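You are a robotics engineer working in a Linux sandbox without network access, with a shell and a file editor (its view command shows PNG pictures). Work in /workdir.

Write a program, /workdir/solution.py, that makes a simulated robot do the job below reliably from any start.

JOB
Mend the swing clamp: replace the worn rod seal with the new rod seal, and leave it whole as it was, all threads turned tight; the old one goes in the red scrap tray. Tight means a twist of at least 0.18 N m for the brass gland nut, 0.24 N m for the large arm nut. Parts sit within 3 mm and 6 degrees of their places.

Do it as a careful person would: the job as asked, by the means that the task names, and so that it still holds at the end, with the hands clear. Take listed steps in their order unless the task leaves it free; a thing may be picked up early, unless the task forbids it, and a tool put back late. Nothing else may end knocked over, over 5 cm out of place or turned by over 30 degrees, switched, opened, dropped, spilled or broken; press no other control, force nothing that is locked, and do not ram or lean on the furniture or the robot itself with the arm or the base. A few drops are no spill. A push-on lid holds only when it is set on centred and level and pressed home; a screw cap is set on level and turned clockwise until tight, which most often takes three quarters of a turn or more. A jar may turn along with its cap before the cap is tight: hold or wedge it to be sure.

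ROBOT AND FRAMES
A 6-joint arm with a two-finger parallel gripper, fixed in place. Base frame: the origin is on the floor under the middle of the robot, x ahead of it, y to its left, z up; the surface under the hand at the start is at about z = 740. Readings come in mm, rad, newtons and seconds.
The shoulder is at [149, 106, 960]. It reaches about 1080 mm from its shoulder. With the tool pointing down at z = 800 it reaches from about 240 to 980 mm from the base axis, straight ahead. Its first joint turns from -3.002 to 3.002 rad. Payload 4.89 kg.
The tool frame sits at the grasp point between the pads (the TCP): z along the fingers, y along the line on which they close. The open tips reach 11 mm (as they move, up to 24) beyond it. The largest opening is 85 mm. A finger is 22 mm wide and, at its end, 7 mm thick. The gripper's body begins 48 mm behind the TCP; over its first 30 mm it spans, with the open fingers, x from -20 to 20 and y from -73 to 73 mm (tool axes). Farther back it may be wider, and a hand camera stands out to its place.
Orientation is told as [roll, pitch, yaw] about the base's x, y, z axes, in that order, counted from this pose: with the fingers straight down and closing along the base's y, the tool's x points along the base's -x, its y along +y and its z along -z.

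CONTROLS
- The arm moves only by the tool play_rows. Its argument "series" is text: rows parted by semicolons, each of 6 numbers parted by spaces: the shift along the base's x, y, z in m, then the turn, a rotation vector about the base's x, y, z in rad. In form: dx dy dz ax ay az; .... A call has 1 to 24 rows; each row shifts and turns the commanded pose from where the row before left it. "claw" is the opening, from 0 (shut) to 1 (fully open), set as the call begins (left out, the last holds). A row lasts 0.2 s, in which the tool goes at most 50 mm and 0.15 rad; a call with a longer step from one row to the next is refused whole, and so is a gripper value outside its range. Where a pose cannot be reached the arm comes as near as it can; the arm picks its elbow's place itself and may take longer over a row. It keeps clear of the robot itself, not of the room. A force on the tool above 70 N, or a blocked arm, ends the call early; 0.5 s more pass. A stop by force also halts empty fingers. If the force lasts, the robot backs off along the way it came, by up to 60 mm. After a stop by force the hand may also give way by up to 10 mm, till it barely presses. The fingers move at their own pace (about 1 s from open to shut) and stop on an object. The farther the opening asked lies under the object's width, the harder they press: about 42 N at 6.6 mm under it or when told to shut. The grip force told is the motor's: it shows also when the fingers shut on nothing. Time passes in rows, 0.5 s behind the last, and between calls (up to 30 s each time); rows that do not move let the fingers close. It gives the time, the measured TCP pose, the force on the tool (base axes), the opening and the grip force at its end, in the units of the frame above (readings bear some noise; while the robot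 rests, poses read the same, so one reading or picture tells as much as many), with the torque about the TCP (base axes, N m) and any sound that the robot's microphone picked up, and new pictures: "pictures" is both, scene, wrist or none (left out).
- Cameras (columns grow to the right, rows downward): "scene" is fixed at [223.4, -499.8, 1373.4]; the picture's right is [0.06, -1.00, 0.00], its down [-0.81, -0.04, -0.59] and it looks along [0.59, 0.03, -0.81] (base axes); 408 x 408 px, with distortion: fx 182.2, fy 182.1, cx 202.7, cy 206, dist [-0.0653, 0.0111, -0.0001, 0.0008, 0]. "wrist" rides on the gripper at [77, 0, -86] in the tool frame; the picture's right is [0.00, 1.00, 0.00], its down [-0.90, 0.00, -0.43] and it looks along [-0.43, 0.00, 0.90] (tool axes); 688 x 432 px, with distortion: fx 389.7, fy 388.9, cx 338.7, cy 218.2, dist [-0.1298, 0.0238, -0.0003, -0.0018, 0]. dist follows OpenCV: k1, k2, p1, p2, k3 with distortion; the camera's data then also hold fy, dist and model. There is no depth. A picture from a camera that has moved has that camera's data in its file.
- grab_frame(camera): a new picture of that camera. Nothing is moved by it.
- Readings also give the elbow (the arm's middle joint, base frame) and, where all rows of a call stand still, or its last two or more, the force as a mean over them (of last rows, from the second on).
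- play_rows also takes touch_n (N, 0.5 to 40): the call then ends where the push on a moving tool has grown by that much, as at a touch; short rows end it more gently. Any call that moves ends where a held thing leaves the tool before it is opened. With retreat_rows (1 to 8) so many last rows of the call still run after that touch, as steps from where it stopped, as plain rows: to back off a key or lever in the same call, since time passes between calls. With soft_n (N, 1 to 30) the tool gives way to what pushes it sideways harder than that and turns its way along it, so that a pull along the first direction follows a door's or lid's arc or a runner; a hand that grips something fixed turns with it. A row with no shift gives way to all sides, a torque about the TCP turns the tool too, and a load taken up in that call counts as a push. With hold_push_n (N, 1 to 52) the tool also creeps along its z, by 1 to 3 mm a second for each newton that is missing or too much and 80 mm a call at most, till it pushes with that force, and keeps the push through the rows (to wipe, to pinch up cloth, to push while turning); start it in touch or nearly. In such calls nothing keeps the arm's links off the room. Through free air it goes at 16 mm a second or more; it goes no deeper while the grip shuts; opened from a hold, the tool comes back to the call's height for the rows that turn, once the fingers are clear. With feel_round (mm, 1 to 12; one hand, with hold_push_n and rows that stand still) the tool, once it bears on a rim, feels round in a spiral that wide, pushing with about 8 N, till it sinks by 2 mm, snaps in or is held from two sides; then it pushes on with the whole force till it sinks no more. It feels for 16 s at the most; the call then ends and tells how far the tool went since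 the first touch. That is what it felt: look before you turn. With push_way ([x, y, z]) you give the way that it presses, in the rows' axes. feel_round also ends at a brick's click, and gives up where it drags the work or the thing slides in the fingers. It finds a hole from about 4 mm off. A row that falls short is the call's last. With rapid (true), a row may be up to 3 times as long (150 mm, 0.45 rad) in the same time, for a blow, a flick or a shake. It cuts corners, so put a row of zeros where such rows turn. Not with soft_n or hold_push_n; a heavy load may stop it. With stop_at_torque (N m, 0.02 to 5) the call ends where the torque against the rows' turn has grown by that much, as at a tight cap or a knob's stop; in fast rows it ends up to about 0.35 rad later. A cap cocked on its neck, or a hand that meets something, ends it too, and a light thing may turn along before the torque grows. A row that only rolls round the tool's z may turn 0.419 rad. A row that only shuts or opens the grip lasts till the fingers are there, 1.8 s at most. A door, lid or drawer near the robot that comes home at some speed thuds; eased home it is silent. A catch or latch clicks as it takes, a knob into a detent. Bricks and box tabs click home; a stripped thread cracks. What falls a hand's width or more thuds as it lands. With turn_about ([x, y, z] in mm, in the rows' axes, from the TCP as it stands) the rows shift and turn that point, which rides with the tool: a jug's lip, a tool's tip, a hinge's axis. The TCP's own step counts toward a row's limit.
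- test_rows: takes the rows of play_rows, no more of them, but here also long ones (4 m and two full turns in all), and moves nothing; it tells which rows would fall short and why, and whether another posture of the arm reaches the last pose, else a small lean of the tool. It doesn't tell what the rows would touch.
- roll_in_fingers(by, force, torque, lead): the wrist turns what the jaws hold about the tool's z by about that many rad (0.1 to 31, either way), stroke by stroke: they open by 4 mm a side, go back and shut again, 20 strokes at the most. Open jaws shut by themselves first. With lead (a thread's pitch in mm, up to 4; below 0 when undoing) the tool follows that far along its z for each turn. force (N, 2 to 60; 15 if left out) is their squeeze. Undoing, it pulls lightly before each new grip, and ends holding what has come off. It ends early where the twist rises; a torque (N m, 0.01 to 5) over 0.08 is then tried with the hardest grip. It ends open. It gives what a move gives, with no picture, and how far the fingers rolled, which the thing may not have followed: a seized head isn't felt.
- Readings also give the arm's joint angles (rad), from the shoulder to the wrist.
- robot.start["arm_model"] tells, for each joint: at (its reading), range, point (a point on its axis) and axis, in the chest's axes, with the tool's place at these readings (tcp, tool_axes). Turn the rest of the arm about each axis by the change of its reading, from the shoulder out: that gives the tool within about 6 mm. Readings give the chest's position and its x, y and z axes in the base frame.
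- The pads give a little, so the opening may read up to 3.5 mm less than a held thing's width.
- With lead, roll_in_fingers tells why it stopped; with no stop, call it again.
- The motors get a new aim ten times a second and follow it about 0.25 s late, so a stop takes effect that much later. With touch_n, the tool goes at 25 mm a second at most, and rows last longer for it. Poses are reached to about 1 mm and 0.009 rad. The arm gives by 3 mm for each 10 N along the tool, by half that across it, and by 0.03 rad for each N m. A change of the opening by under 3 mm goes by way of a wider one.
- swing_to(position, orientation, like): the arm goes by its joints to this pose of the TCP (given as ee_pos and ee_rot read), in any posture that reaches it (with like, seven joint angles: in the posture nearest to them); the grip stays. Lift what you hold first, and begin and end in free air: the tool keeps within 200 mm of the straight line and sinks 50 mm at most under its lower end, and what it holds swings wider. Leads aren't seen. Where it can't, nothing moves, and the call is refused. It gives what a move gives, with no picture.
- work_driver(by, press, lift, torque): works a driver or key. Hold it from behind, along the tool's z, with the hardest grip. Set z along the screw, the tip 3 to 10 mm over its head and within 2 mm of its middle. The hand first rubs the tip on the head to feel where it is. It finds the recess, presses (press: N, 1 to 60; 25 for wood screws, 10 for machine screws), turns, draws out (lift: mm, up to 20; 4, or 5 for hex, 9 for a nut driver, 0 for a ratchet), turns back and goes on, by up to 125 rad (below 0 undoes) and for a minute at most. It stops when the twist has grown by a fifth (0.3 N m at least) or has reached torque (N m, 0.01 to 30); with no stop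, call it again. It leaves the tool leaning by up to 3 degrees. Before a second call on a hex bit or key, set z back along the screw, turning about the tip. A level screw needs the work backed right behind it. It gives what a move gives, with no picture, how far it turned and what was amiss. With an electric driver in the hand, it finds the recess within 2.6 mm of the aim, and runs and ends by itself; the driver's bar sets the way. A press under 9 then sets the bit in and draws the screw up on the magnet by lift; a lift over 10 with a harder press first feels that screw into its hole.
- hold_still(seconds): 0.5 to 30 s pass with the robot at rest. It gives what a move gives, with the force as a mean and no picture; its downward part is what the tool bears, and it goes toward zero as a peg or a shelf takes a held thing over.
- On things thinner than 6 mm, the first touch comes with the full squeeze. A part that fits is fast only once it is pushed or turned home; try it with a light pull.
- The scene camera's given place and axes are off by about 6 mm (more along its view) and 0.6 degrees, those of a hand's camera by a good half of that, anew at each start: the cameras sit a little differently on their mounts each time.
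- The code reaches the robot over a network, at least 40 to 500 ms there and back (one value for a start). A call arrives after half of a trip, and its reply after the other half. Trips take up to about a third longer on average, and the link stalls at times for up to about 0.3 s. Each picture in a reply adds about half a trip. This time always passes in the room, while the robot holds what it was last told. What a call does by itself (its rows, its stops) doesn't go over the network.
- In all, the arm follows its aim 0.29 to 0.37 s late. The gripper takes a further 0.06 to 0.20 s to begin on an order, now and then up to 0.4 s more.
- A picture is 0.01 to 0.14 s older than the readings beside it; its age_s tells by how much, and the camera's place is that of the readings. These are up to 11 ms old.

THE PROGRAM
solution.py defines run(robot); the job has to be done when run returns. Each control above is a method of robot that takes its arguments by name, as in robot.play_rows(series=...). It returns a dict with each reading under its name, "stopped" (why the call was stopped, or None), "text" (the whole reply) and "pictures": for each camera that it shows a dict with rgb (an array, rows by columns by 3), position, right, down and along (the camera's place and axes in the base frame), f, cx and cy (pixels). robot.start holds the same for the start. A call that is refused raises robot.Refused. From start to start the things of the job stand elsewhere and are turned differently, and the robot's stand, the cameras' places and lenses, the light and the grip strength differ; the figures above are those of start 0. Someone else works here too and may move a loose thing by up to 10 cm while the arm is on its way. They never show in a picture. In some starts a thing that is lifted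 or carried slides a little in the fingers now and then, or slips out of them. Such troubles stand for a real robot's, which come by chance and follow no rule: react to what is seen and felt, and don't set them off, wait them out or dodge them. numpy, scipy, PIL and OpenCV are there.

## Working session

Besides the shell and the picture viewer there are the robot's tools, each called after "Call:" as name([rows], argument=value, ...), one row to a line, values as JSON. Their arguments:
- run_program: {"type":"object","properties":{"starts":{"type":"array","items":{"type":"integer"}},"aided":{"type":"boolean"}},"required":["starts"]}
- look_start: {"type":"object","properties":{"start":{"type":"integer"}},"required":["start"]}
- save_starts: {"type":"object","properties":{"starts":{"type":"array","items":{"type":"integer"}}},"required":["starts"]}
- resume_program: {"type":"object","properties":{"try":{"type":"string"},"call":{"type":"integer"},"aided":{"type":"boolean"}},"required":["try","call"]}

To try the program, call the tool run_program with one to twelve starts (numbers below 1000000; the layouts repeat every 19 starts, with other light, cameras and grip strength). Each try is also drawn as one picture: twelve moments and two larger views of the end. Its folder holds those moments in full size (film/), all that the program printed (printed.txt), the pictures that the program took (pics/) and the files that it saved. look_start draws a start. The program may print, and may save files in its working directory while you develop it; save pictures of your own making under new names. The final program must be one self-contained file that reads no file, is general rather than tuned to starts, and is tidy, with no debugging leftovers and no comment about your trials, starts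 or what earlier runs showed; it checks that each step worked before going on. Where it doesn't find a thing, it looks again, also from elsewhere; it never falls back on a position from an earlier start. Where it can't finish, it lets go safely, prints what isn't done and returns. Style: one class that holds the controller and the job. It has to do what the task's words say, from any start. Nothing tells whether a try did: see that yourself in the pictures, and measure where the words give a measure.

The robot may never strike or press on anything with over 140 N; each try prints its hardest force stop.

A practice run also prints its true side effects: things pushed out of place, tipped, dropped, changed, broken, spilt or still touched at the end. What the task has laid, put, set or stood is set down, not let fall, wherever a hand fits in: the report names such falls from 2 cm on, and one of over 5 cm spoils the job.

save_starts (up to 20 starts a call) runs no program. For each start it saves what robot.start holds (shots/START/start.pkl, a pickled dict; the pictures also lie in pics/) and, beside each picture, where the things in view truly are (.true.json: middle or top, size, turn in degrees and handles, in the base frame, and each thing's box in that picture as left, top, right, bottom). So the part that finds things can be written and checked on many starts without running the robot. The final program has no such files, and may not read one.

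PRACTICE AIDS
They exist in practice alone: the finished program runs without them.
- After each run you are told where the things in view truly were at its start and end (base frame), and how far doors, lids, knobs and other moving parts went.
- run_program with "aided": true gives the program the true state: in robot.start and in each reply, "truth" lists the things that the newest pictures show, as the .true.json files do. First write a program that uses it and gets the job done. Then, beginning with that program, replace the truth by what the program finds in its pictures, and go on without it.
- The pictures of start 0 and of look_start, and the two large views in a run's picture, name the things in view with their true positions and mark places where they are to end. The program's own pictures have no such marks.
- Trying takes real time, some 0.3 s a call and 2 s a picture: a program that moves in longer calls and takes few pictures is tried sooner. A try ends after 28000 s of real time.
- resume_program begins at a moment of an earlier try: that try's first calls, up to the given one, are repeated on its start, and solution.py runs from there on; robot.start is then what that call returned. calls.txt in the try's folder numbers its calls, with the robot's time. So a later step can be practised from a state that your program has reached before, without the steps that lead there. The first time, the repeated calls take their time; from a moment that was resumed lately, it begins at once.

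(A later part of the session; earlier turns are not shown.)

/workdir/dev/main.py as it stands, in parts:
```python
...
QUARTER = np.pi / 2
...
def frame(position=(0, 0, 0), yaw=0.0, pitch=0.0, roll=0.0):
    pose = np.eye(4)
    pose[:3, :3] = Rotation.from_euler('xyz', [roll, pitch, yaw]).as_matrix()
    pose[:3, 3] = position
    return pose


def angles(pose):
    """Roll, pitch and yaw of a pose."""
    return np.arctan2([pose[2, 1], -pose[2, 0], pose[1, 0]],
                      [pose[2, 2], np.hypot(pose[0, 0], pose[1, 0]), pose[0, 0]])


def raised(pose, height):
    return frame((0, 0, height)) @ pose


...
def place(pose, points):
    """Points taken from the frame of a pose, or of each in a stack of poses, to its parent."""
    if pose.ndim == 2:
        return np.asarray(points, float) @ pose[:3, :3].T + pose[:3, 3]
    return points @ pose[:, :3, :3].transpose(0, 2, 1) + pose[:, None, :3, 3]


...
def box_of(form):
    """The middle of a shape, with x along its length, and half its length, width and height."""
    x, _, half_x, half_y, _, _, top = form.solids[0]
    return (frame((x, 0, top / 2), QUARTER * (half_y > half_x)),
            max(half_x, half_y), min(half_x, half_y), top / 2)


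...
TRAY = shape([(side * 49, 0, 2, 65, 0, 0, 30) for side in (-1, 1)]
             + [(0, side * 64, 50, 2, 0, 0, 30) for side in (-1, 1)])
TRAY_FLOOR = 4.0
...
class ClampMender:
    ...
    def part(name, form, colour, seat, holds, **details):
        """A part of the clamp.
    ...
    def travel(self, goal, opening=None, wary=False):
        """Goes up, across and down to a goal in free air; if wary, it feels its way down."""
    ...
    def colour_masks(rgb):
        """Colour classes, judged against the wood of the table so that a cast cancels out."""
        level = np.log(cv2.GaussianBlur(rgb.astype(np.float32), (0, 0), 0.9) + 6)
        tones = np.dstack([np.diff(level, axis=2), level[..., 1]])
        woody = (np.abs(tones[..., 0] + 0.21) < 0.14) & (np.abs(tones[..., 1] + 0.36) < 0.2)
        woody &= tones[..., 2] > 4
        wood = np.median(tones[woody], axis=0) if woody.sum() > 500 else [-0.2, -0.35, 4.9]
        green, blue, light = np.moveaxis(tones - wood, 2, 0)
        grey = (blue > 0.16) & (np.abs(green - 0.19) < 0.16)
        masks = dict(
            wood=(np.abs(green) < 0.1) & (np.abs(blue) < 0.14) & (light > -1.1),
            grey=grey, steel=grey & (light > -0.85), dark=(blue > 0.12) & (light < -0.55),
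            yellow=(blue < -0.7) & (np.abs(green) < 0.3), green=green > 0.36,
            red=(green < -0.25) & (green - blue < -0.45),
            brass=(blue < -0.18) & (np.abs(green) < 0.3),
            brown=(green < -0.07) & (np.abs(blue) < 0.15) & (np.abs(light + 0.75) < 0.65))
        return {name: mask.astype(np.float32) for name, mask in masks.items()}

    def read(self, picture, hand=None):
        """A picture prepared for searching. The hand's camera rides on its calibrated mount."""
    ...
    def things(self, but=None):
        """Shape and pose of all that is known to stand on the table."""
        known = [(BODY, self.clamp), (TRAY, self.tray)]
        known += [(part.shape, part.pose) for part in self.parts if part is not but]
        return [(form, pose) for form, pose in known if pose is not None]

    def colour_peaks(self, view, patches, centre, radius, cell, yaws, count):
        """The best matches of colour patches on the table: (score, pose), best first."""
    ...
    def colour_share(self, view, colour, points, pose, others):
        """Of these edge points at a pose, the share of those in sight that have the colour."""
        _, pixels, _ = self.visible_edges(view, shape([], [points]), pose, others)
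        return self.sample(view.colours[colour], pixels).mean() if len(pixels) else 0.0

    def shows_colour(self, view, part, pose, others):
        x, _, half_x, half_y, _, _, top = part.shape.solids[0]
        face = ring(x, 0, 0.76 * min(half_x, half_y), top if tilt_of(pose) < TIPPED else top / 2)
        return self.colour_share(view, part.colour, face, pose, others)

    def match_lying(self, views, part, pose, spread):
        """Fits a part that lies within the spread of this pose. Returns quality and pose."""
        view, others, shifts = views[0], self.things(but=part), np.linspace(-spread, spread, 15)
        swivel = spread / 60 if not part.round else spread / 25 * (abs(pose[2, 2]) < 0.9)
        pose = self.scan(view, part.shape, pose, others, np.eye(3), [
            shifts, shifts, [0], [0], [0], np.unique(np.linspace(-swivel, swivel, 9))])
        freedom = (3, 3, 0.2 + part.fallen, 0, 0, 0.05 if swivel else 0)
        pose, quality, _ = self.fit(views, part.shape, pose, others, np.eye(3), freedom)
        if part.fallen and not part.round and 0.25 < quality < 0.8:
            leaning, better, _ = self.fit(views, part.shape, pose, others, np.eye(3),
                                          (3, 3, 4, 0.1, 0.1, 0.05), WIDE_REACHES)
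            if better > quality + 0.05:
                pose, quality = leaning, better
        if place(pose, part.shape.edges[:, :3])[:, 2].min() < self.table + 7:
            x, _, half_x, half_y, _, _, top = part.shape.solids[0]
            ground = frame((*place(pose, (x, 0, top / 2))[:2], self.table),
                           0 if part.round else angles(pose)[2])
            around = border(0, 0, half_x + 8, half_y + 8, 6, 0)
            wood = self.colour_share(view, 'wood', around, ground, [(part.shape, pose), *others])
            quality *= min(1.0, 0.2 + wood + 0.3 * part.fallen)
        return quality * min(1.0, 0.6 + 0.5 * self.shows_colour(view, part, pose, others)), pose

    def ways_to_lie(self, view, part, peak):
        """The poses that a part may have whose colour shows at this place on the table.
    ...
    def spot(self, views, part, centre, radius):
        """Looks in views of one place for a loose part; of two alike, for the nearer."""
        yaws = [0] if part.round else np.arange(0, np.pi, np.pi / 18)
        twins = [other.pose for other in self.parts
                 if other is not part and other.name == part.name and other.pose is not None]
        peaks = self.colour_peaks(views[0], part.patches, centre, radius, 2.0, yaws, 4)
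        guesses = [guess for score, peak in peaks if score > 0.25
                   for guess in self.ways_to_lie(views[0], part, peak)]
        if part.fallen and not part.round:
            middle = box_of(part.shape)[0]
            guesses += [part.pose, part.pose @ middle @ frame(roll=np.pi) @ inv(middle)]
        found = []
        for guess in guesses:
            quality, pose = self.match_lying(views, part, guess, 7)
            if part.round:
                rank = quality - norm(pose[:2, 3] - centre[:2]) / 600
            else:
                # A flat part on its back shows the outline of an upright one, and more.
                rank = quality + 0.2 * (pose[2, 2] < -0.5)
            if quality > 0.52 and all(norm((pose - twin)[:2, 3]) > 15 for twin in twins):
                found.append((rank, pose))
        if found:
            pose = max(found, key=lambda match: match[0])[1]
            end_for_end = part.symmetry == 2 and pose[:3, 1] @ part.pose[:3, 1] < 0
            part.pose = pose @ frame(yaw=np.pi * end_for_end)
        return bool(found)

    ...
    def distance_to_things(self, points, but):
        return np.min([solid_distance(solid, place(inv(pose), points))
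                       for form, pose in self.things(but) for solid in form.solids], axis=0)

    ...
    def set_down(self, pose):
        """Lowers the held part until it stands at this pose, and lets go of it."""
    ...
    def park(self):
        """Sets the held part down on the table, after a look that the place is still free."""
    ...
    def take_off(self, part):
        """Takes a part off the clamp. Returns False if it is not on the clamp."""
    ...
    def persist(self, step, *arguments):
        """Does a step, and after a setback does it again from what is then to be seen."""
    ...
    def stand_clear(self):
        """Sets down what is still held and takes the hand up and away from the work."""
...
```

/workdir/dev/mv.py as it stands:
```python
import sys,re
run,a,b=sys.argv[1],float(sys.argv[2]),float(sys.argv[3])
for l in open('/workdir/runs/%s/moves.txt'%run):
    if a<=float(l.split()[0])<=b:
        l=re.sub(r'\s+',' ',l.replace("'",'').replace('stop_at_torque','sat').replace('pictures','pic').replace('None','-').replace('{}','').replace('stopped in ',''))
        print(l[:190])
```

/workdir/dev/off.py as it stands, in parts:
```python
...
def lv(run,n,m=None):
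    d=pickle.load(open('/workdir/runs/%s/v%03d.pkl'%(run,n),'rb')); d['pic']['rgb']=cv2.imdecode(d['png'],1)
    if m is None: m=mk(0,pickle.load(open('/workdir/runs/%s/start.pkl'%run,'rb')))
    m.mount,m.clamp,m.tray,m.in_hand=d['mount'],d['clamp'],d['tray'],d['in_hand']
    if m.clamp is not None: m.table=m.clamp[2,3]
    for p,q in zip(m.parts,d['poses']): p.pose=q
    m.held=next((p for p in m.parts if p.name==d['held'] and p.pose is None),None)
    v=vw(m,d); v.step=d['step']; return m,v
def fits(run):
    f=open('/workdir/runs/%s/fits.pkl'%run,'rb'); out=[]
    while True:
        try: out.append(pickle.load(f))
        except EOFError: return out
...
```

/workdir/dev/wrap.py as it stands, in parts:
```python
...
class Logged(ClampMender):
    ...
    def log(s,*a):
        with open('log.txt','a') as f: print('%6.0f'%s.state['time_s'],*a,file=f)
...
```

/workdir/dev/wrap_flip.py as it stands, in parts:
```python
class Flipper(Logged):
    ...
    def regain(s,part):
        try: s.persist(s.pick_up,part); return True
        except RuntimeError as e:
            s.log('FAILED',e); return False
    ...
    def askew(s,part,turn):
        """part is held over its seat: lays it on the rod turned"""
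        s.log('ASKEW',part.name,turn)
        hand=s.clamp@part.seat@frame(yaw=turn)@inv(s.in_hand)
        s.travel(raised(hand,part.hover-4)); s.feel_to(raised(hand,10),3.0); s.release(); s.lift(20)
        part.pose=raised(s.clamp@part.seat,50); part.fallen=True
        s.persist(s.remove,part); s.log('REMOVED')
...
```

View /workdir/pics/m.png

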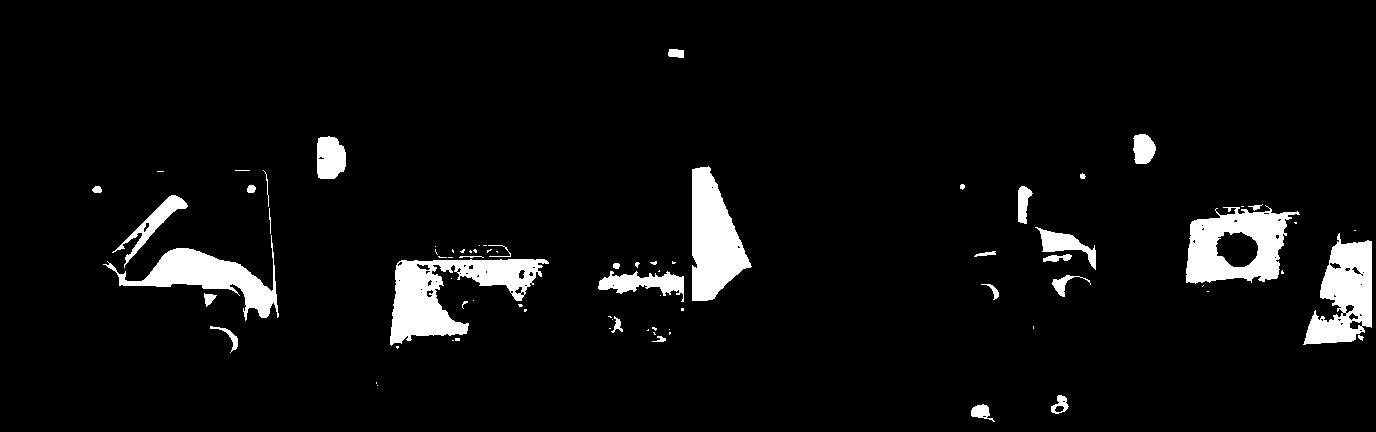

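```bash
cd /workdir/dev; cat respot.py; cat t_rank.py | head -40; python3 - <<'EOF'
s=open('main.py').read()
s=s.replace("""            grey=grey, steel=grey & (light > -0.85), dark=(blue > 0.12) & (light < -0.55),
""","""            grey=grey, steel=grey & (light > -0.85),
            dark=(blue > 0.12) & (green > -0.2) & (light < -0.55),
""")
old=s[s.index("        peaks = self.colour_peaks(views[0], part.patches"):s.index("        if found:\n            pose = max")]
new='''        middle, count = box_of(part.shape)[0], 7 if part.fallen and part.round else 4
        peaks = self.colour_peaks(views[0], part.patches, centre, radius, 2.0, yaws, count)
        guesses = [guess for score, peak in peaks if score > 0.25
                   for guess in self.ways_to_lie(views[0], part, peak)]
        if part.fallen and not part.round:
            guesses += [part.pose, part.pose @ middle @ frame(roll=np.pi) @ inv(middle)]
        found = []
        for guess in guesses:
            quality, pose = self.match_lying(views, part, guess, 7)
            if part.round:
                rank = quality - norm(pose[:2, 3] - centre[:2]) / 600
            else:
                # A flat part on its back shows the outline of an upright one, and more.
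                rank = quality + 0.2 * (pose[2, 2] < -0.5)
            if (quality > 0.52 and all(norm((pose - twin)[:2, 3]) > 15 for twin in twins)
                    and not (part.fallen and self.distance_to_things((pose @ middle)[:3, 3], part) < 2)):
                found.append((rank, pose))
'''
s=s.replace(old,new)
s=s.replace('''            if (quality > 0.52 and all(norm((pose - twin)[:2, 3]) > 15 for twin in twins)
                    and not (part.fallen and self.distance_to_things((pose @ middle)[:3, 3], part) < 2)):
                found.append((rank, pose))
''','''            taken = any(norm((pose - twin)[:2, 3]) < 15 for twin in twins) or (
                part.fallen and self.distance_to_things((pose @ middle)[:3, 3], part) < 2)
            if quality > 0.52 and not taken:
                found.append((rank, pose))
''')
open('main.py','w').write(s)
EOF
awk 'length>100' main.py
```

```text
from off import *
import main
R=sys.argv[1]
for n,who,name,pose,q in fits(R):
    if who!='match_lying' or q==0: continue
    m,v=lv(R,n); part=m.new_seal if n==8 else m.worn_seal
    q2,p=m.match_lying(v,part,pose,3); print(n,'%.2f -> %.2f'%(q,q2),p[:3,3])
for n in (30,36,42,22):
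    m,v=lv(R,n); print(n,m.colour_peaks(v,TRAY_PATCHES,m.tray[:3,3],150,3.0,np.arange(-QUARTER, QUARTER, np.pi / 24), 1)[0])
from off import *
import time; ims=[]
# re-run spot on logged triples, print the best quality of each way up
def cls(form,p):
    b=p@box_of(form)[0]; return 'up' if p[2,2]>.7 else 'back' if p[2,2]<-.7 else 'end' if abs(b[2,0])>.7 else 'side%+d'%np.sign(p[0,2] if abs(p[0,2])>.5 else p[1,2])
for run,ns,k in (('035_start11',(16,17,18),'arm'),('035_start11',(30,31,32),'arm'),('035_start11',(60,61,62),'arm'),('035_start11',(36,37,38),'arm'),('035_start17',(23,24,25),'plate'),('035_start17',(39,40,41),'plate'),('035_start17',(85,86,87),'plate'),('035_start17',(33,34,35),'plate')):
    m=None; V=[]
    for n in ns: m,v=lv(run,n,m); V.append(v)
    part=getattr(m,k); part.fallen=True; best={}; ml=m.match_lying
    def rec(*a):
        q,p=ml(*a); c=cls(part.shape,p); best[c]=max(best.get(c,0),q); return q,p
    m.match_lying=rec; t=time.time(); r=m.spot(V,part,(part.pose@box_of(part.shape)[0])[:3,3],150)
    ims+=[label(overlay(m,v,part.shape,part.pose,size=250),cls(part.shape,part.pose)) for v in V] if "side" in cls(part.shape,part.pose) else []
    print(run,ns,r,cls(part.shape,part.pose),'%.0fs'%(time.time()-t),' '.join('%s %.2f'%kv for kv in sorted(best.items(),key=lambda kv:-kv[1])))
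sheet(ims,6)
```

```bash
cd /workdir/dev; python3 - <<'EOF'
from off import *
import glob,os
for n in (52,56):
    m,v=lv('037_start119',n); p=m.arm_nut; p.fallen=True
    c=np.r_[p.pose[:2,3],m.table]; t=time.time()
    print(n,m.spot([v],p,c,150 if n==52 else 450),p.pose[:3,3],np.degrees(angles(p.pose)),time.time()-t)
m,v=lv('037_start104',38); p=m.gland_nuts[0]; p.fallen=True; print(m.spot([v],p,np.array([740,-470,740.]),150),p.pose[:3,3])
out=[]
for R in sorted(glob.glob('/workdir/runs/03[37]_*')):
    R=os.path.basename(R); seen=set()
    for n,who,name,pose,q in fits(R):
        if name=='ARM_NUT' and q>0.7 and who!='measure_hold' and n not in seen:
            seen.add(n); m,v=lv(R,n); out.append(m.shows_colour(v,m.arm_nut,pose,m.things(m.arm_nut)))
    print(R,np.array(out)); out=[]
EOF
```

```text
52 True [ 781.54 -185.26  755.03] [  0.    90.   -90.02] 9.474629640579224
56 True [ 781.38 -185.19  754.77] [  0.    90.   -89.21] 6.619868516921997
True [ 835.18 -485.45  751.67]
033_start10 [0.18 1.   1.   0.  ]
033_start14 [0.38 1.   1.   0.  ]
033_start20 [0.53 1.   1.   1.   0.  ]
033_start8 [0.38 1.   1.   1.   0.  ]
037_start104 [0.29 1.   1.   0.03]
037_start106 [0.12 1.   1.   0.  ]
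037_start111 [0.25 1.   1.   0.05]
037_start113 [0.66 1.   1.   1.   0.  ]
037_start114 [0.54 1.   1.   0.19]
037_start115 [0.  1.  1.  0.1]
037_start116 [0.22 1.   0.  ]
037_start117 [0.44 1.   1.   0.  ]
037_start118 [0.2  1.   0.14]
037_start119 [0. 1. 1. 1. 1. 1. 1. 1. 0.]
037_start120 [0.29 1.   1.   0.  ]
037_start121 [0.56 1.   0.12]
```

```bash
cd /workdir/dev; python3 - <<'EOF'
s=open('main.py').read()
s=s.replace("""            wood = self.colour_share(view, 'wood', around, ground, [(part.shape, pose), *others])
            quality *= min(1.0, 0.2 + wood + 0.3 * part.fallen)
""","""            bare = sum(self.colour_share(view, floor, around, ground, [(part.shape, pose), *others])
                       for floor in ('wood', 'red')[:1 + part.fallen])
            quality *= min(1.0, 0.2 + bare + 0.3 * part.fallen)
""")
open('main.py','w').write(s)
EOF
awk 'length>100' main.py; cd ..; cat dev/main.py dev/wrap.py > solution.py; python3 -c "import solution"; rm -rf __pycache__
```

```text
(no output)
```

Call:
run_program(starts=[122,123,124,125,126,127,128,129,130,131,132,133], aided=true)

```text
start 122: the program ran to its end; ended at 1299 s after 693 calls; force stops 0; side effects: none; picture: runs/041_start122/film.png
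truly, at the start (base frame, mm): new rod seal middle [629.0, -424.0, 749.0], turned 5.0 degrees; gland plate middle [690.0, -220.0, 815.0], turned -90.0 degrees; clamp arm middle [655.0, -220.0, 871.0], turned -90.0 degrees; brass gland nut middle [690.0, -174.0, 833.0], turned -90.0 degrees; brass gland nut middle [690.0, -266.0, 833.0], turned -90.0 degrees; large arm nut middle [690.0, -220.0, 893.0], turned -90.0 degrees; scrap top [710.0, 20.0, 744.0], turned -90.0 degrees
truly, at the end (base frame, mm): gland plate middle [690.0, -220.0, 815.0], turned -90.0 degrees; clamp arm middle [655.0, -220.0, 871.0], turned -91.0 degrees; brass gland nut middle [690.0, -174.0, 833.0], turned -142.0 degrees; brass gland nut middle [690.0, -266.0, 833.0], turned -14.0 degrees; large arm nut middle [690.0, -220.0, 893.0], turned -123.0 degrees; worn rod seal middle [711.0, 19.0, 753.0], turned 90.0 degrees; scrap top [710.0, 20.0, 744.0], turned -90.0 degrees; red scrap tray middle [710.0, 20.0, 755.0], turned -90.0 degrees
The brass gland nut is tightened to 0.29 N m.
The brass gland nut is tightened to 0.30 N m.
The large arm nut is tightened to 0.39 N m.
The clamp is mended.

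start 123: the program ran to its end; ended at 1480 s after 714 calls; force stops 0; side effects: none; picture: runs/041_start123/film.png
truly, at the start (base frame, mm): new rod seal middle [801.0, -492.0, 749.0], turned 137.0 degrees; gland plate middle [840.0, -270.0, 815.0], turned -90.0 degrees; clamp arm middle [805.0, -270.0, 871.0], turned -90.0 degrees; large arm nut middle [840.0, -270.0, 893.0], turned -90.0 degrees; scrap top [860.0, -30.0, 744.0], turned -90.0 degrees
truly, at the end (base frame, mm): gland plate middle [840.0, -270.0, 815.0], turned -91.0 degrees; clamp arm middle [805.0, -269.0, 871.0], turned -92.0 degrees; brass gland nut middle [840.0, -224.0, 833.0], turned -97.0 degrees; brass gland nut middle [840.0, -316.0, 833.0], turned -108.0 degrees; large arm nut middle [840.0, -270.0, 893.0], turned -107.0 degrees; worn rod seal middle [862.0, -30.0, 753.0], turned -90.0 degrees; scrap top [860.0, -30.0, 744.0], turned -90.0 degrees; red scrap tray middle [860.0, -30.0, 755.0], turned -90.0 degrees
The brass gland nut is tightened to 0.28 N m.
The brass gland nut is tightened to 0.29 N m.
The large arm nut is tightened to 0.36 N m.
The clamp is mended.

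start 124: the program ran to its end; ended at 1390 s after 735 calls; force stops 0; side effects: none; picture: runs/041_start124/film.png
truly, at the start (base frame, mm): new rod seal middle [638.0, -303.0, 749.0], turned 118.0 degrees; gland plate middle [840.0, -320.0, 815.0], turned -90.0 degrees; clamp arm middle [805.0, -320.0, 871.0], turned -90.0 degrees; brass gland nut middle [840.0, -274.0, 833.0], turned -90.0 degrees; large arm nut middle [840.0, -320.0, 893.0], turned -90.0 degrees; scrap top [860.0, -80.0, 744.0], turned -90.0 degrees
truly, at the end (base frame, mm): gland plate middle [840.0, -320.0, 815.0], turned -90.0 degrees; clamp arm middle [805.0, -319.0, 871.0], turned -91.0 degrees; brass gland nut middle [840.0, -274.0, 833.0], turned 161.0 degrees; brass gland nut middle [840.0, -366.0, 833.0], turned -113.0 degrees; large arm nut middle [840.0, -320.0, 893.0], turned -108.0 degrees; worn rod seal middle [859.0, -81.0, 753.0], turned -90.0 degrees; scrap top [860.0, -80.0, 744.0], turned -90.0 degrees; red scrap tray middle [860.0, -80.0, 755.0], turned -90.0 degrees
The brass gland nut is tightened to 0.29 N m.
The brass gland nut is tightened to 0.26 N m.
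The large arm nut is tightened to 0.36 N m.
The clamp is mended.

start 125: the program ran to its end; ended at 1316 s after 699 calls; force stops 0; side effects: none; picture: runs/041_start125/film.png
truly, at the start (base frame, mm): new rod seal middle [777.0, -310.0, 749.0], turned 63.0 degrees; gland plate middle [740.0, -170.0, 815.0], turned -90.0 degrees; clamp arm middle [705.0, -170.0, 871.0], turned -90.0 degrees; brass gland nut middle [740.0, -216.0, 833.0], turned -90.0 degrees; large arm nut middle [740.0, -170.0, 893.0], turned -90.0 degrees; scrap top [760.0, 70.0, 744.0], turned -90.0 degrees
truly, at the end (base frame, mm): gland plate middle [740.0, -170.0, 815.0], turned -90.0 degrees; clamp arm middle [705.0, -170.0, 871.0], turned -92.0 degrees; brass gland nut middle [740.0, -124.0, 833.0], turned -75.0 degrees; brass gland nut middle [740.0, -216.0, 833.0], turned -110.0 degrees; large arm nut middle [740.0, -170.0, 893.0], turned -109.0 degrees; worn rod seal middle [757.0, 70.0, 753.0], turned 90.0 degrees; scrap top [760.0, 70.0, 744.0], turned -90.0 degrees; red scrap tray middle [760.0, 70.0, 755.0], turned -90.0 degrees
Setback: the gland plate is no longer where it was seen.
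The brass gland nut is tightened to 0.26 N m.
The brass gland nut is tightened to 0.27 N m.
The large arm nut is tightened to 0.39 N m.
The clamp is mended.

start 126: the program ran to its end; ended at 1527 s after 743 calls; force stops 0; side effects: none; picture: runs/041_start126/film.png
truly, at the start (base frame, mm): new rod seal middle [656.0, -169.0, 749.0], turned 105.0 degrees; gland plate middle [840.0, -220.0, 815.0], turned -90.0 degrees; clamp arm middle [805.0, -220.0, 871.0], turned -90.0 degrees; brass gland nut middle [840.0, -174.0, 833.0], turned -90.0 degrees; large arm nut middle [840.0, -220.0, 893.0], turned -90.0 degrees; scrap top [860.0, 20.0, 744.0], turned -90.0 degrees
truly, at the end (base frame, mm): gland plate middle [840.0, -220.0, 815.0], turned -90.0 degrees; clamp arm middle [805.0, -220.0, 871.0], turned -91.0 degrees; brass gland nut middle [840.0, -174.0, 833.0], turned 157.0 degrees; brass gland nut middle [840.0, -266.0, 833.0], turned -31.0 degrees; large arm nut middle [840.0, -220.0, 893.0], turned -124.0 degrees; worn rod seal middle [862.0, 24.0, 753.0], turned 91.0 degrees; scrap top [860.0, 20.0, 744.0], turned -90.0 degrees; red scrap tray middle [860.0, 20.0, 755.0], turned -90.0 degrees; leaflet middle [1054.0, -345.0, 873.0], turned -88.0 degrees
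The brass gland nut is tightened to 0.27 N m.
The brass gland nut is tightened to 0.29 N m.
Setback: the large arm nut is no longer where it was seen.
The large arm nut is tightened to 0.35 N m.
The clamp is mended.

start 127: the program ran to its end; ended at 1409 s after 708 calls; force stops 0; side effects: none; picture: runs/041_start127/film.png
truly, at the start (base frame, mm): new rod seal middle [711.0, -356.0, 749.0], turned -20.0 degrees; gland plate middle [840.0, -220.0, 815.0], turned -90.0 degrees; clamp arm middle [805.0, -220.0, 871.0], turned -90.0 degrees; brass gland nut middle [840.0, -174.0, 833.0], turned -90.0 degrees; brass gland nut middle [840.0, -266.0, 833.0], turned -90.0 degrees; large arm nut middle [840.0, -220.0, 893.0], turned -90.0 degrees; scrap top [860.0, 20.0, 744.0], turned -90.0 degrees; red scrap tray middle [860.0, 20.0, 755.0], turned -90.0 degrees
truly, at the end (base frame, mm): gland plate middle [840.0, -220.0, 815.0], turned -89.0 degrees; clamp arm middle [805.0, -220.0, 871.0], turned -91.0 degrees; brass gland nut middle [840.0, -174.0, 833.0], turned -130.0 degrees; brass gland nut middle [840.0, -266.0, 833.0], turned -31.0 degrees; large arm nut middle [840.0, -220.0, 893.0], turned -107.0 degrees; worn rod seal middle [861.0, 20.0, 753.0], turned 90.0 degrees; scrap top [860.0, 20.0, 744.0], turned -90.0 degrees; red scrap tray middle [860.0, 20.0, 755.0], turned -90.0 degrees; leaflet middle [1029.0, -135.0, 873.0], turned -88.0 degrees
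Setback: the fingers did not close on the brass gland nut.
The brass gland nut is tightened to 0.28 N m.
The brass gland nut is tightened to 0.30 N m.
The large arm nut is tightened to 0.36 N m.
The clamp is mended.

start 128: the program ran to its end; ended at 1804 s after 800 calls; force stops 0; side effects: none; picture: runs/041_start128/film.png
truly, at the start (base frame, mm): new rod seal middle [685.0, -523.0, 749.0], turned -151.0 degrees; gland plate middle [740.0, -370.0, 815.0], turned -90.0 degrees; clamp arm middle [705.0, -370.0, 871.0], turned -90.0 degrees; brass gland nut middle [740.0, -324.0, 833.0], turned -90.0 degrees; brass gland nut middle [740.0, -416.0, 833.0], turned -90.0 degrees; large arm nut middle [740.0, -370.0, 893.0], turned -90.0 degrees; scrap top [760.0, -130.0, 744.0], turned -90.0 degrees
truly, at the end (base frame, mm): gland plate middle [740.0, -370.0, 815.0], turned -90.0 degrees; clamp arm middle [705.0, -369.0, 871.0], turned -91.0 degrees; brass gland nut middle [740.0, -324.0, 833.0], turned -142.0 degrees; brass gland nut middle [740.0, -416.0, 833.0], turned -49.0 degrees; large arm nut middle [740.0, -370.0, 893.0], turned -111.0 degrees; worn rod seal middle [760.0, -130.0, 753.0], turned -90.0 degrees; scrap top [760.0, -130.0, 744.0], turned -90.0 degrees; red scrap tray middle [760.0, -130.0, 755.0], turned -90.0 degrees
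Setback: the gland plate is no longer where it was seen.
The brass gland nut is tightened to 0.34 N m.
The brass gland nut is tightened to 0.31 N m.
Setback: the large arm nut slipped out of the fingers.
The large arm nut is tightened to 0.38 N m.
The clamp is mended.

start 129: the program ran to its end; ended at 1471 s after 695 calls; force stops 0; side effects: none; picture: runs/041_start129/film.png
truly, at the start (base frame, mm): new rod seal middle [671.0, -188.0, 749.0], turned 20.0 degrees; gland plate middle [740.0, -320.0, 815.0], turned -90.0 degrees; clamp arm middle [705.0, -320.0, 871.0], turned -90.0 degrees; brass gland nut middle [740.0, -274.0, 833.0], turned -90.0 degrees; brass gland nut middle [740.0, -366.0, 833.0], turned -90.0 degrees; large arm nut middle [740.0, -320.0, 893.0], turned -90.0 degrees; scrap top [760.0, -80.0, 744.0], turned -90.0 degrees; red scrap tray middle [760.0, -80.0, 755.0], turned -90.0 degrees
truly, at the end (base frame, mm): gland plate middle [740.0, -320.0, 815.0], turned -90.0 degrees; clamp arm middle [705.0, -319.0, 871.0], turned -91.0 degrees; brass gland nut middle [740.0, -274.0, 833.0], turned -114.0 degrees; brass gland nut middle [740.0, -366.0, 833.0], turned -139.0 degrees; large arm nut middle [740.0, -320.0, 893.0], turned -108.0 degrees; worn rod seal middle [762.0, -78.0, 753.0], turned -90.0 degrees; scrap top [760.0, -80.0, 744.0], turned -90.0 degrees; red scrap tray middle [760.0, -80.0, 755.0], turned -90.0 degrees; leaflet middle [981.0, -277.0, 873.0], turned -89.0 degrees
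The brass gland nut is tightened to 0.29 N m.
The brass gland nut is tightened to 0.28 N m.
The large arm nut is tightened to 0.36 N m.
The clamp is mended.

start 130: the program ran to its end; ended at 1555 s after 833 calls; force stops 0; side effects: none; picture: runs/041_start130/film.png
truly, at the start (base frame, mm): new rod seal middle [604.0, -382.0, 749.0], turned -58.0 degrees; gland plate middle [790.0, -170.0, 815.0], turned -90.0 degrees; clamp arm middle [755.0, -170.0, 871.0], turned -90.0 degrees; brass gland nut middle [790.0, -216.0, 833.0], turned -90.0 degrees; large arm nut middle [790.0, -170.0, 893.0], turned -90.0 degrees; scrap top [810.0, 70.0, 744.0], turned -90.0 degrees
truly, at the end (base frame, mm): gland plate middle [790.0, -170.0, 815.0], turned -90.0 degrees; clamp arm middle [755.0, -169.0, 871.0], turned -91.0 degrees; brass gland nut middle [790.0, -124.0, 833.0], turned 176.0 degrees; brass gland nut middle [790.0, -216.0, 833.0], turned 19.0 degrees; large arm nut middle [790.0, -170.0, 893.0], turned -123.0 degrees; worn rod seal middle [811.0, 70.0, 753.0], turned 82.0 degrees; scrap top [810.0, 70.0, 744.0], turned -90.0 degrees; red scrap tray middle [810.0, 70.0, 755.0], turned -90.0 degrees
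Setback: the gland plate slipped out of the fingers.
The brass gland nut is tightened to 0.31 N m.
Setback: the brass gland nut slipped out of the fingers.
Setback: the brass gland nut slipped out of the fingers.
The brass gland nut is tightened to 0.26 N m.
The large arm nut is tightened to 0.40 N m.
The clamp is mended.

start 131: the program ran to its end; ended at 1426 s after 675 calls; force stops 0; side effects: none; picture: runs/041_start131/film.png
truly, at the start (base frame, mm): new rod seal middle [644.0, -137.0, 749.0], turned -81.0 degrees; gland plate middle [740.0, -270.0, 815.0], turned -90.0 degrees; clamp arm middle [705.0, -270.0, 871.0], turned -90.0 degrees; brass gland nut middle [740.0, -224.0, 833.0], turned -90.0 degrees; large arm nut middle [740.0, -270.0, 893.0], turned -90.0 degrees; scrap top [760.0, -30.0, 744.0], turned -90.0 degrees
truly, at the end (base frame, mm): gland plate middle [739.0, -271.0, 815.0], turned -90.0 degrees; clamp arm middle [705.0, -269.0, 871.0], turned -91.0 degrees; brass gland nut middle [740.0, -224.0, 833.0], turned -110.0 degrees; brass gland nut middle [740.0, -316.0, 833.0], turned -108.0 degrees; large arm nut middle [740.0, -270.0, 893.0], turned -108.0 degrees; worn rod seal middle [760.0, -31.0, 753.0], turned -90.0 degrees; scrap top [760.0, -30.0, 744.0], turned -90.0 degrees; red scrap tray middle [760.0, -30.0, 755.0], turned -90.0 degrees; leaflet middle [941.0, -212.0, 873.0], turned -89.0 degrees
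The brass gland nut is tightened to 0.33 N m.
The brass gland nut is tightened to 0.27 N m.
The large arm nut is tightened to 0.36 N m.
The clamp is mended.

start 132: the program ran to its end; ended at 1473 s after 713 calls; force stops 0; side effects: none; picture: runs/041_start132/film.png
truly, at the start (base frame, mm): new rod seal middle [797.0, -48.0, 749.0], turned 10.0 degrees; gland plate middle [840.0, -170.0, 815.0], turned -90.0 degrees; clamp arm middle [805.0, -170.0, 871.0], turned -90.0 degrees; brass gland nut middle [840.0, -216.0, 833.0], turned -90.0 degrees; large arm nut middle [840.0, -170.0, 893.0], turned -90.0 degrees; scrap top [860.0, 70.0, 744.0], turned -90.0 degrees
truly, at the end (base frame, mm): gland plate middle [840.0, -170.0, 815.0], turned -90.0 degrees; clamp arm middle [805.0, -169.0, 871.0], turned -92.0 degrees; brass gland nut middle [840.0, -124.0, 833.0], turned 160.0 degrees; brass gland nut middle [840.0, -216.0, 833.0], turned -116.0 degrees; large arm nut middle [840.0, -170.0, 893.0], turned -123.0 degrees; worn rod seal middle [858.0, 73.0, 753.0], turned 90.0 degrees; scrap top [860.0, 70.0, 744.0], turned -90.0 degrees; red scrap tray middle [860.0, 70.0, 755.0], turned -90.0 degrees
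Setback: the brass gland nut is no longer where it was seen.
The brass gland nut is tightened to 0.30 N m.
The brass gland nut is tightened to 0.28 N m.
The large arm nut is tightened to 0.37 N m.
The clamp is mended.

start 133: the program ran to its end; ended at 1424 s after 743 calls; force stops 0; side effects: none; picture: runs/041_start133/film.png
truly, at the start (base frame, mm): new rod seal middle [806.0, -372.0, 749.0], turned 136.0 degrees; gland plate middle [790.0, -220.0, 815.0], turned -90.0 degrees; clamp arm middle [755.0, -220.0, 871.0], turned -90.0 degrees; brass gland nut middle [790.0, -266.0, 833.0], turned -90.0 degrees; large arm nut middle [790.0, -220.0, 893.0], turned -90.0 degrees; scrap top [810.0, 20.0, 744.0], turned -90.0 degrees
truly, at the end (base frame, mm): gland plate middle [790.0, -220.0, 815.0], turned -90.0 degrees; clamp arm middle [755.0, -219.0, 871.0], turned -91.0 degrees; brass gland nut middle [790.0, -174.0, 833.0], turned -142.0 degrees; brass gland nut middle [790.0, -266.0, 833.0], turned -26.0 degrees; large arm nut middle [790.0, -220.0, 893.0], turned -107.0 degrees; worn rod seal middle [811.0, 20.0, 753.0], turned 90.0 degrees; scrap top [810.0, 20.0, 744.0], turned -90.0 degrees; red scrap tray middle [810.0, 20.0, 755.0], turned -90.0 degrees
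The brass gland nut is tightened to 0.27 N m.
The brass gland nut is tightened to 0.30 N m.
The large arm nut is tightened to 0.36 N m.
The clamp is mended.
```

```bash
cd /workdir; for s in 127 130; do echo == $s; grep -v share runs/041_start$s/log.txt | grep -E "PRINT|STEP|SOUND|feel"; done
```

```text
== 127
     0 STEP find_clamp  calls 0
    36 STEP find_loose_things  calls 16
    55 STEP remove large arm nut calls 23
   157 STEP remove clamp arm calls 51
   185 STEP remove brass gland nut calls 63
   365 STEP remove brass gland nut calls 128
   535 STEP remove gland plate calls 191
   574 STEP scrap worn rod seal calls 206
   620 STEP install new rod seal calls 223
   678 feel [0.1, 0.4, -0.2] None
   689 STEP install gland plate calls 246
   744 feel [-1.0, 0.3, -0.4] None
   754 STEP install brass gland nut calls 268
   775 PRINT Setback: the fingers did not close on the brass gland nut.
   997 PRINT The brass gland nut is tightened to 0.28 N m.
  1000 STEP install brass gland nut calls 382
  1219 PRINT The brass gland nut is tightened to 0.30 N m.
  1221 STEP install clamp arm calls 488
  1254 feel [-0.4, 0.4, -11.7] stopped in row 3: it sank and bears again, or is held from two sides; the commanded pose is now the measured one
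  1262 STEP install large arm nut calls 509
  1398 PRINT The large arm nut is tightened to 0.36 N m.
  1401 STEP scrap worn rod seal calls 570
  1406 PRINT The clamp is mended.
== 130
     0 STEP find_clamp  calls 0
    39 STEP find_loose_things  calls 17
    59 STEP remove large arm nut calls 24
   160 STEP remove clamp arm calls 52
   188 STEP remove brass gland nut calls 64
   363 STEP remove brass gland nut calls 129
   532 STEP remove gland plate calls 194
   560 PRINT Setback: the gland plate slipped out of the fingers.
   636 STEP scrap worn rod seal calls 231
   684 STEP install new rod seal calls 249
   741 feel [-0.4, 0.4, 0.0] None
   750 STEP install gland plate calls 271
   790 feel [-1.0, 0.3, 0.0] stopped in row 3: it sank and bears again, or is held from two sides; the commanded pose is now the measured one
   800 STEP install brass gland nut calls 291
  1014 PRINT The brass gland nut is tightened to 0.31 N m.
  1016 STEP install brass gland nut calls 397
  1036 PRINT Setback: the brass gland nut slipped out of the fingers.
  1084 PRINT Setback: the brass gland nut slipped out of the fingers.
  1359 PRINT The brass gland nut is tightened to 0.26 N m.
  1362 STEP install clamp arm calls 561
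  1403 STEP install large arm nut calls 583
  1542 PRINT The large arm nut is tightened to 0.40 N m.
  1545 STEP scrap worn rod seal calls 645
  1550 PRINT The clamp is mended.
```

```bash
cd /workdir; grep -v share runs/041_start127/log.txt | awk '$1>=754 && $1<=800' | grep -E "q0\.[6-9]" | cut -c1-160; python3 dev/mv.py 041_start127 762 776 | cut -c1-170; echo;  grep -v share runs/041_start130/log.txt | awk '$1>=1016 && $1<=1160' | grep -E "q0\.[7-9]|slid" | cut -c1-160; python3 dev/mv.py 041_start130 1068 1086 | cut -c1-170
```

```text
   754   fit v31 height_on_seat PLATE q0.99 [ 839.75 -219.86  806.64] [ 0.   -0.    0.22] gland pla err [-0.25  0.14  0.64] yaw -89.0 tilt 0
   760   fit v32 match_lying GLAND_NUT q0.89 [ 864.29 -376.85  740.33] [ 0. -0.  0.] brass gla err [ 0.29 -0.85  0.33] yaw -39.0 tilt 0
   768   fit v33 match_lying GLAND_NUT q0.95 [ 864.24 -376.31  740.34] [  0.  -0. 180.] brass gla err [ 0.24 -0.31  0.34] yaw -39.0 tilt 0
   794   fit v35 match_lying GLAND_NUT q0.84 [ 849.28 -473.51  740.35] [  0.  -0. 105.] brass gla err [0.28 0.49 0.35] yaw -39.0 tilt 0
 764 12 40 aim [ 864.29 -376.85 942.33] [ 0. -0. 1.57] err [ 0.51 0.45 -1.43 2. 0. 0.2 ] F [-0.4, -0.2, 0.1] M [-0.03, 0.0, 0.02] w 40.7 g 0.0 
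 766 8 40 aim [ 864.29 -376.85 812.33] [ 0. -0. 1.57] err [ 0.41 0.65 -1.43 2. -0. -1.8 ] F [0.14, -0.43, -0.32] M [0.03, 0.0, -0.01] w 40.7 g 0.1 
 767 3 - aim [ 864.29 -376.85 812.33] [ 0. -0. 1.57] err [-0.29 -0.05 -0.23 2. -0. -1.8 ] F [-0.03, -0.16, -0.06] M [-0.04, -0.01, -0.01] w 40.7 g 0.2 
 768 1 - {pic: wrist} aim [ 864.29 -376.85 812.33] [ 0. -0. 1.57] err [-0.29 0.05 -0.33 2. -0. -1.8 ] F [0.36, -0.01, -0.53] M [0.01, -0.01, -0.01] w 40.7 g 0.0 
 770 3 - aim [ 864.24 -376.31 792.34] [ 0. -0. 1.57] err [ 0.26 0.41 0.26 -2. -2. -1.79] F [0.41, -0.37, -0.12] M [-0.02, 0.02, 0.03] w 40.7 g 0.0 
 772 7 - {touch_n: 4.0} aim [ 864.24 -376.31 767.34] [ 0. -0. 1.57] err [-0.04 -0.29 -0.74 -2. -2. -1.79] F [-0.2, -0.2, 0.7] M [0.02, -0.01, 0.01] w 40.7 g 0.0 
 773 1 0 aim [ 864.24 -376.31 767.34] [ 0. -0. 1.57] err [-0.14 -0.09 0.26 -2. -2. -1.79] F [-0.18, 0.09, -0.03] M [0.02, 0.03, 0.02] w 0.0 g 26.4 
 775 1 34 aim [ 864.24 -376.31 767.34] [ 0. -0. 1.57] err [-0.14 -0.09 0.36 -2. -2. -1.79] F [0.03, 0.08, -0.07] M [-0.01, -0.02, 0.03] w 33.8 g 0.0 

  1016   fit v41 height_on_seat GLAND_NUT q0.93 [ 790.17 -123.88  824.06] [ 0.   -0.   -0.01] brass gla err [0.17 0.12 0.06] yaw 176.0 tilt 0
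  1023   fit v42 match_lying GLAND_NUT q0.86 [693.45  58.04 739.89] [ 0. -0.  0.] brass gla err [ 0.45  0.04 -0.11] yaw 45.0 tilt 0
  1026   fit v43 match_lying GLAND_NUT q0.72 [693.61  58.64 739.91] [ 0. -0. 90.] brass gla err [ 0.61  0.64 -0.09] yaw 45.0 tilt 0
  1040   fit v44 match_lying GLAND_NUT q0.78 [704.    29.61 740.31] [ 0. -0.  0.] brass gla err [-1.    0.61  0.31] yaw 14.0 tilt 180
  1040   fit v44 match_lying GLAND_NUT q0.78 [711.91  25.77 747.02] [  0.    57.87 154.79] brass gla err [0.01 0.02 2.81] yaw 14.0 tilt 180
  1040   fit v44 match_lying GLAND_NUT q0.71 [692.95  30.35 751.66] [ 0.   90.   -4.11] brass gla err [-3.08  0.71  2.66] yaw 14.0 tilt 180
  1040   fit v44 match_lying GLAND_NUT q0.71 [697.87  39.35 751.77] [  0.    90.   -58.97] brass gla err [-2.49  2.64  2.77] yaw 14.0 tilt 180
  1040   fit v44 match_lying GLAND_NUT q0.72 [693.47  32.99 751.69] [  0.    90.   -18.33] brass gla err [-2.99  1.16  2.69] yaw 14.0 tilt 180
  1040   fit v44 match_lying GLAND_NUT q0.87 [704.92  29.17 758.4 ] [180.   0. 180.] brass gla err [-0.08  0.17  0.4 ] yaw 14.0 tilt 180
  1054   fit v45 match_lying ARM_NUT q0.88 [706.71 -26.37 739.89] [ 0. -0.  0.] large arm err [-0.29 -0.37 -0.11] yaw 157.0 tilt 0
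  1054   fit v47 match_lying GLAND_NUT q0.82 [705.39  29.22 756.73] [180.   0. 180.] brass gla err [ 0.39  0.22 -1.27] yaw 14.0 tilt 180
  1108   fit v51 match_lying GLAND_NUT q0.95 [731.32 -58.51 739.73] [ 0. -0.  0.] brass gla err [ 0.32 -0.51 -0.27] yaw 31.0 tilt 0
  1108   fit v51 match_lying GLAND_NUT q0.71 [736.09 -43.71 746.99] [   0.     57.87 -107.88] brass gla err [2.75 7.04 2.78] yaw 31.0 tilt 0
  1108   fit v51 match_lying GLAND_NUT q0.80 [ 789.75 -124.37  824.45] [ 0. -0.  0.] brass gla err [-0.25 -0.37  0.45] yaw 176.0 tilt 0
  1108   fit v51 match_lying GLAND_NUT q0.81 [ 691.93 -355.94  751.56] [ 0.   90.    1.43] clamp arm err [  5.93 -17.72   3.56] yaw 0.0 tilt 6
  1108   fit v51 match_lying GLAND_NUT q0.90 [ 697.6  -356.79  751.71] [  0.    90.   179.64] clamp arm err [ -6.4  -18.74   3.71] yaw 0.0 tilt 6
  1130   fit v52 match_lying ARM_NUT q0.89 [706.98 -26.27 739.9 ] [ 0. -0.  0.] large arm err [-0.02 -0.27 -0.1 ] yaw 157.0 tilt 0
  1130   fit v54 match_lying GLAND_NUT q0.93 [731.36 -58.3  739.51] [ 0. -0.  0.] brass gla err [ 0.36 -0.3  -0.49] yaw 31.0 tilt 0
  1145   fit v55 match_lying GLAND_NUT q0.92 [731.74 -58.27 740.19] [ 0. -0. 30.] brass gla err [ 0.74 -0.27  0.19] yaw 31.0 tilt 0
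  1158   fit v56 measure_hold GLAND_NUT q0.89 [ 790.12 -215.92  846.2 ] [-0.02  0.04 45.04] brass gla err [0.12 0.09 0.2 ] yaw 46.0 tilt 0
  1158   fit v56 measure_hold GLAND_NUT q0.92 [ 790.43 -216.27  845.83] [-0.48  0.04 45.04] brass gla err [ 0.38 -0.21 -0.17] yaw 46.0 tilt 0
  1158   fit v56 measure_hold GLAND_NUT q0.89 [ 790.12 -215.92  846.2 ] [-0.02  0.04 45.04] brass gla err [0.12 0.09 0.2 ] yaw 46.0 tilt 0
  1158   slid brass gland nut True [ 0.32  0.04 -0.25 -0.   -0.53  0.  ]
 1068 29 40 {touch_n: 8} aim [697.26 37.36 811.49] [ 0. -0.55 -0.79] err [-0.36 0.64 0.21 -5.24 -0.42 -1.7 ] F [0.08, 0.29, -0.12] M [-0.01, -0.01, 0.01] w 40.0 g 0.0 
 1069 1 - {pic: wrist} aim [697.26 37.36 811.49] [ 0. -0.55 -0.79] err [-0.36 0.54 0.31 -5.24 -0.42 -1.7 ] F [0.17, -0.23, -0.17] M [0.0, -0.04, 0.03] w 40.0 g 0.1 
 1071 6 - {touch_n: 8} aim [696.9 37.23 791.65] [ 0. -0.55 -0.79] err [-1. 1.07 0.35 -5.24 -0.42 -1.7 ] F [0.2, -0.16, -0.4] M [-0.01, 0.02, 0.0] w 40.0 g 0.0 
 1073 3 - aim [696.9 37.23 791.65] [ 0. -0.55 -0.79] err [ 0.5 -0.53 0.35 6.56 0.5 -3. ] F [0.01, 0.02, 0.04] M [-0.03, -0.02, -0.04] w 40.0 g 0.1 
 1075 7 - {touch_n: 4.0} aim [696.9 37.23 766.65] [ 0. -0.55 -0.79] err [ 0.4 -0.33 0.35 6.56 0.5 -3. ] F [-0.8, -0.3, -0.6] M [0.01, 0.0, 0.02] w 40.0 g 0.1 
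 1076 1 0 aim [696.9 37.23 766.65] [ 0. -0.55 -0.79] err [ 0.3 -0.33 0.35 6.56 0.5 -3. ] F [-0.01, 0.0, 0.25] M [0.01, 0.0, 0.02] w 22.4 g 44.2 
 1078 3 - {touch_n: 15} aim [696.9 37.23 781.65] [ 0. -0.55 -0.79] err [ 0.3 -0.33 -0.15 6.56 0.5 -3. ] F [0.1, 0.2, -1.0] M [0.01, -0.01, 0.0] w 22.4 g 44.4 
 1081 5 - aim [696.9 37.23 941.89] [ 0. -0.55 -0.79] err [ 0.1 -1.23 0.21 7.98 1.91 -3. ] F [-0.4, 1.0, 0.1] M [-0.01, -0.01, 0.0] w 22.4 g 44.6 
 1084 18 - aim [ 764.9 -206.6 943.5] [ 0. 0.43 -1.36] err [0. 0. 0. 0. 0. 0.] F [0.2, -1.8, 0.5] M [0.16, 0.0, -0.01] w 0.2 g 35.4 row 14: the held thing left the tool; t
 1085 1 12.2 aim [ 764.9 -206.6 943.5] [ 0. 0.43 -1.36] err [-0.3 3.3 -1.1 -4.89 -1.05 2. ] F [-0.14, 0.13, 0.04] M [0.01, -0.03, 0.01] w 12.0 g 0.0 
```

```bash
cd /workdir; cp dev/main.py dev/main_v9.py; cat > dev/wrap_rare.py <<'EOF'


class Rare(Flipper):
    def mend(s):
        s.persist(s.find_clamp); s.persist(s.find_loose_things)
        part=s.arm_nut; s.take_off(part)
        off=(12,-20) if s.clamp[0,3]>800 else (-20,25)
        pose=frame(place(s.tray,(*off,TRAY_FLOOR)),-angles(inv(s.in_hand))[2]+angles(s.tray)[2]+(QUARTER if s.clamp[0,3]>800 else 0))
        s.travel(raised(pose@inv(s.in_hand),60)); s.set_down(pose); s.log('IN TRAY')
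        part.pose=frame(part.pose[:3,3]+(-30,-70,150)); part.fallen=True
        if s.regain(part): s.park(); s.log('REGAINED')
        part=s.arm; s.take_off(part)
        try:
            s.askew(part,-0.4 if s.clamp[0,3]<800 else 0.45)
            s.persist(s.install,part); s.log('INSTALLED')
        except RuntimeError as e: s.log('test failed',e)
        s.stand_clear()
ATTEMPTS=4
Logged=Rare
EOF
cat dev/main.py dev/wrap.py dev/wrap_flip.py dev/wrap_rare.py > solution.py
```

```text
(no output)
```

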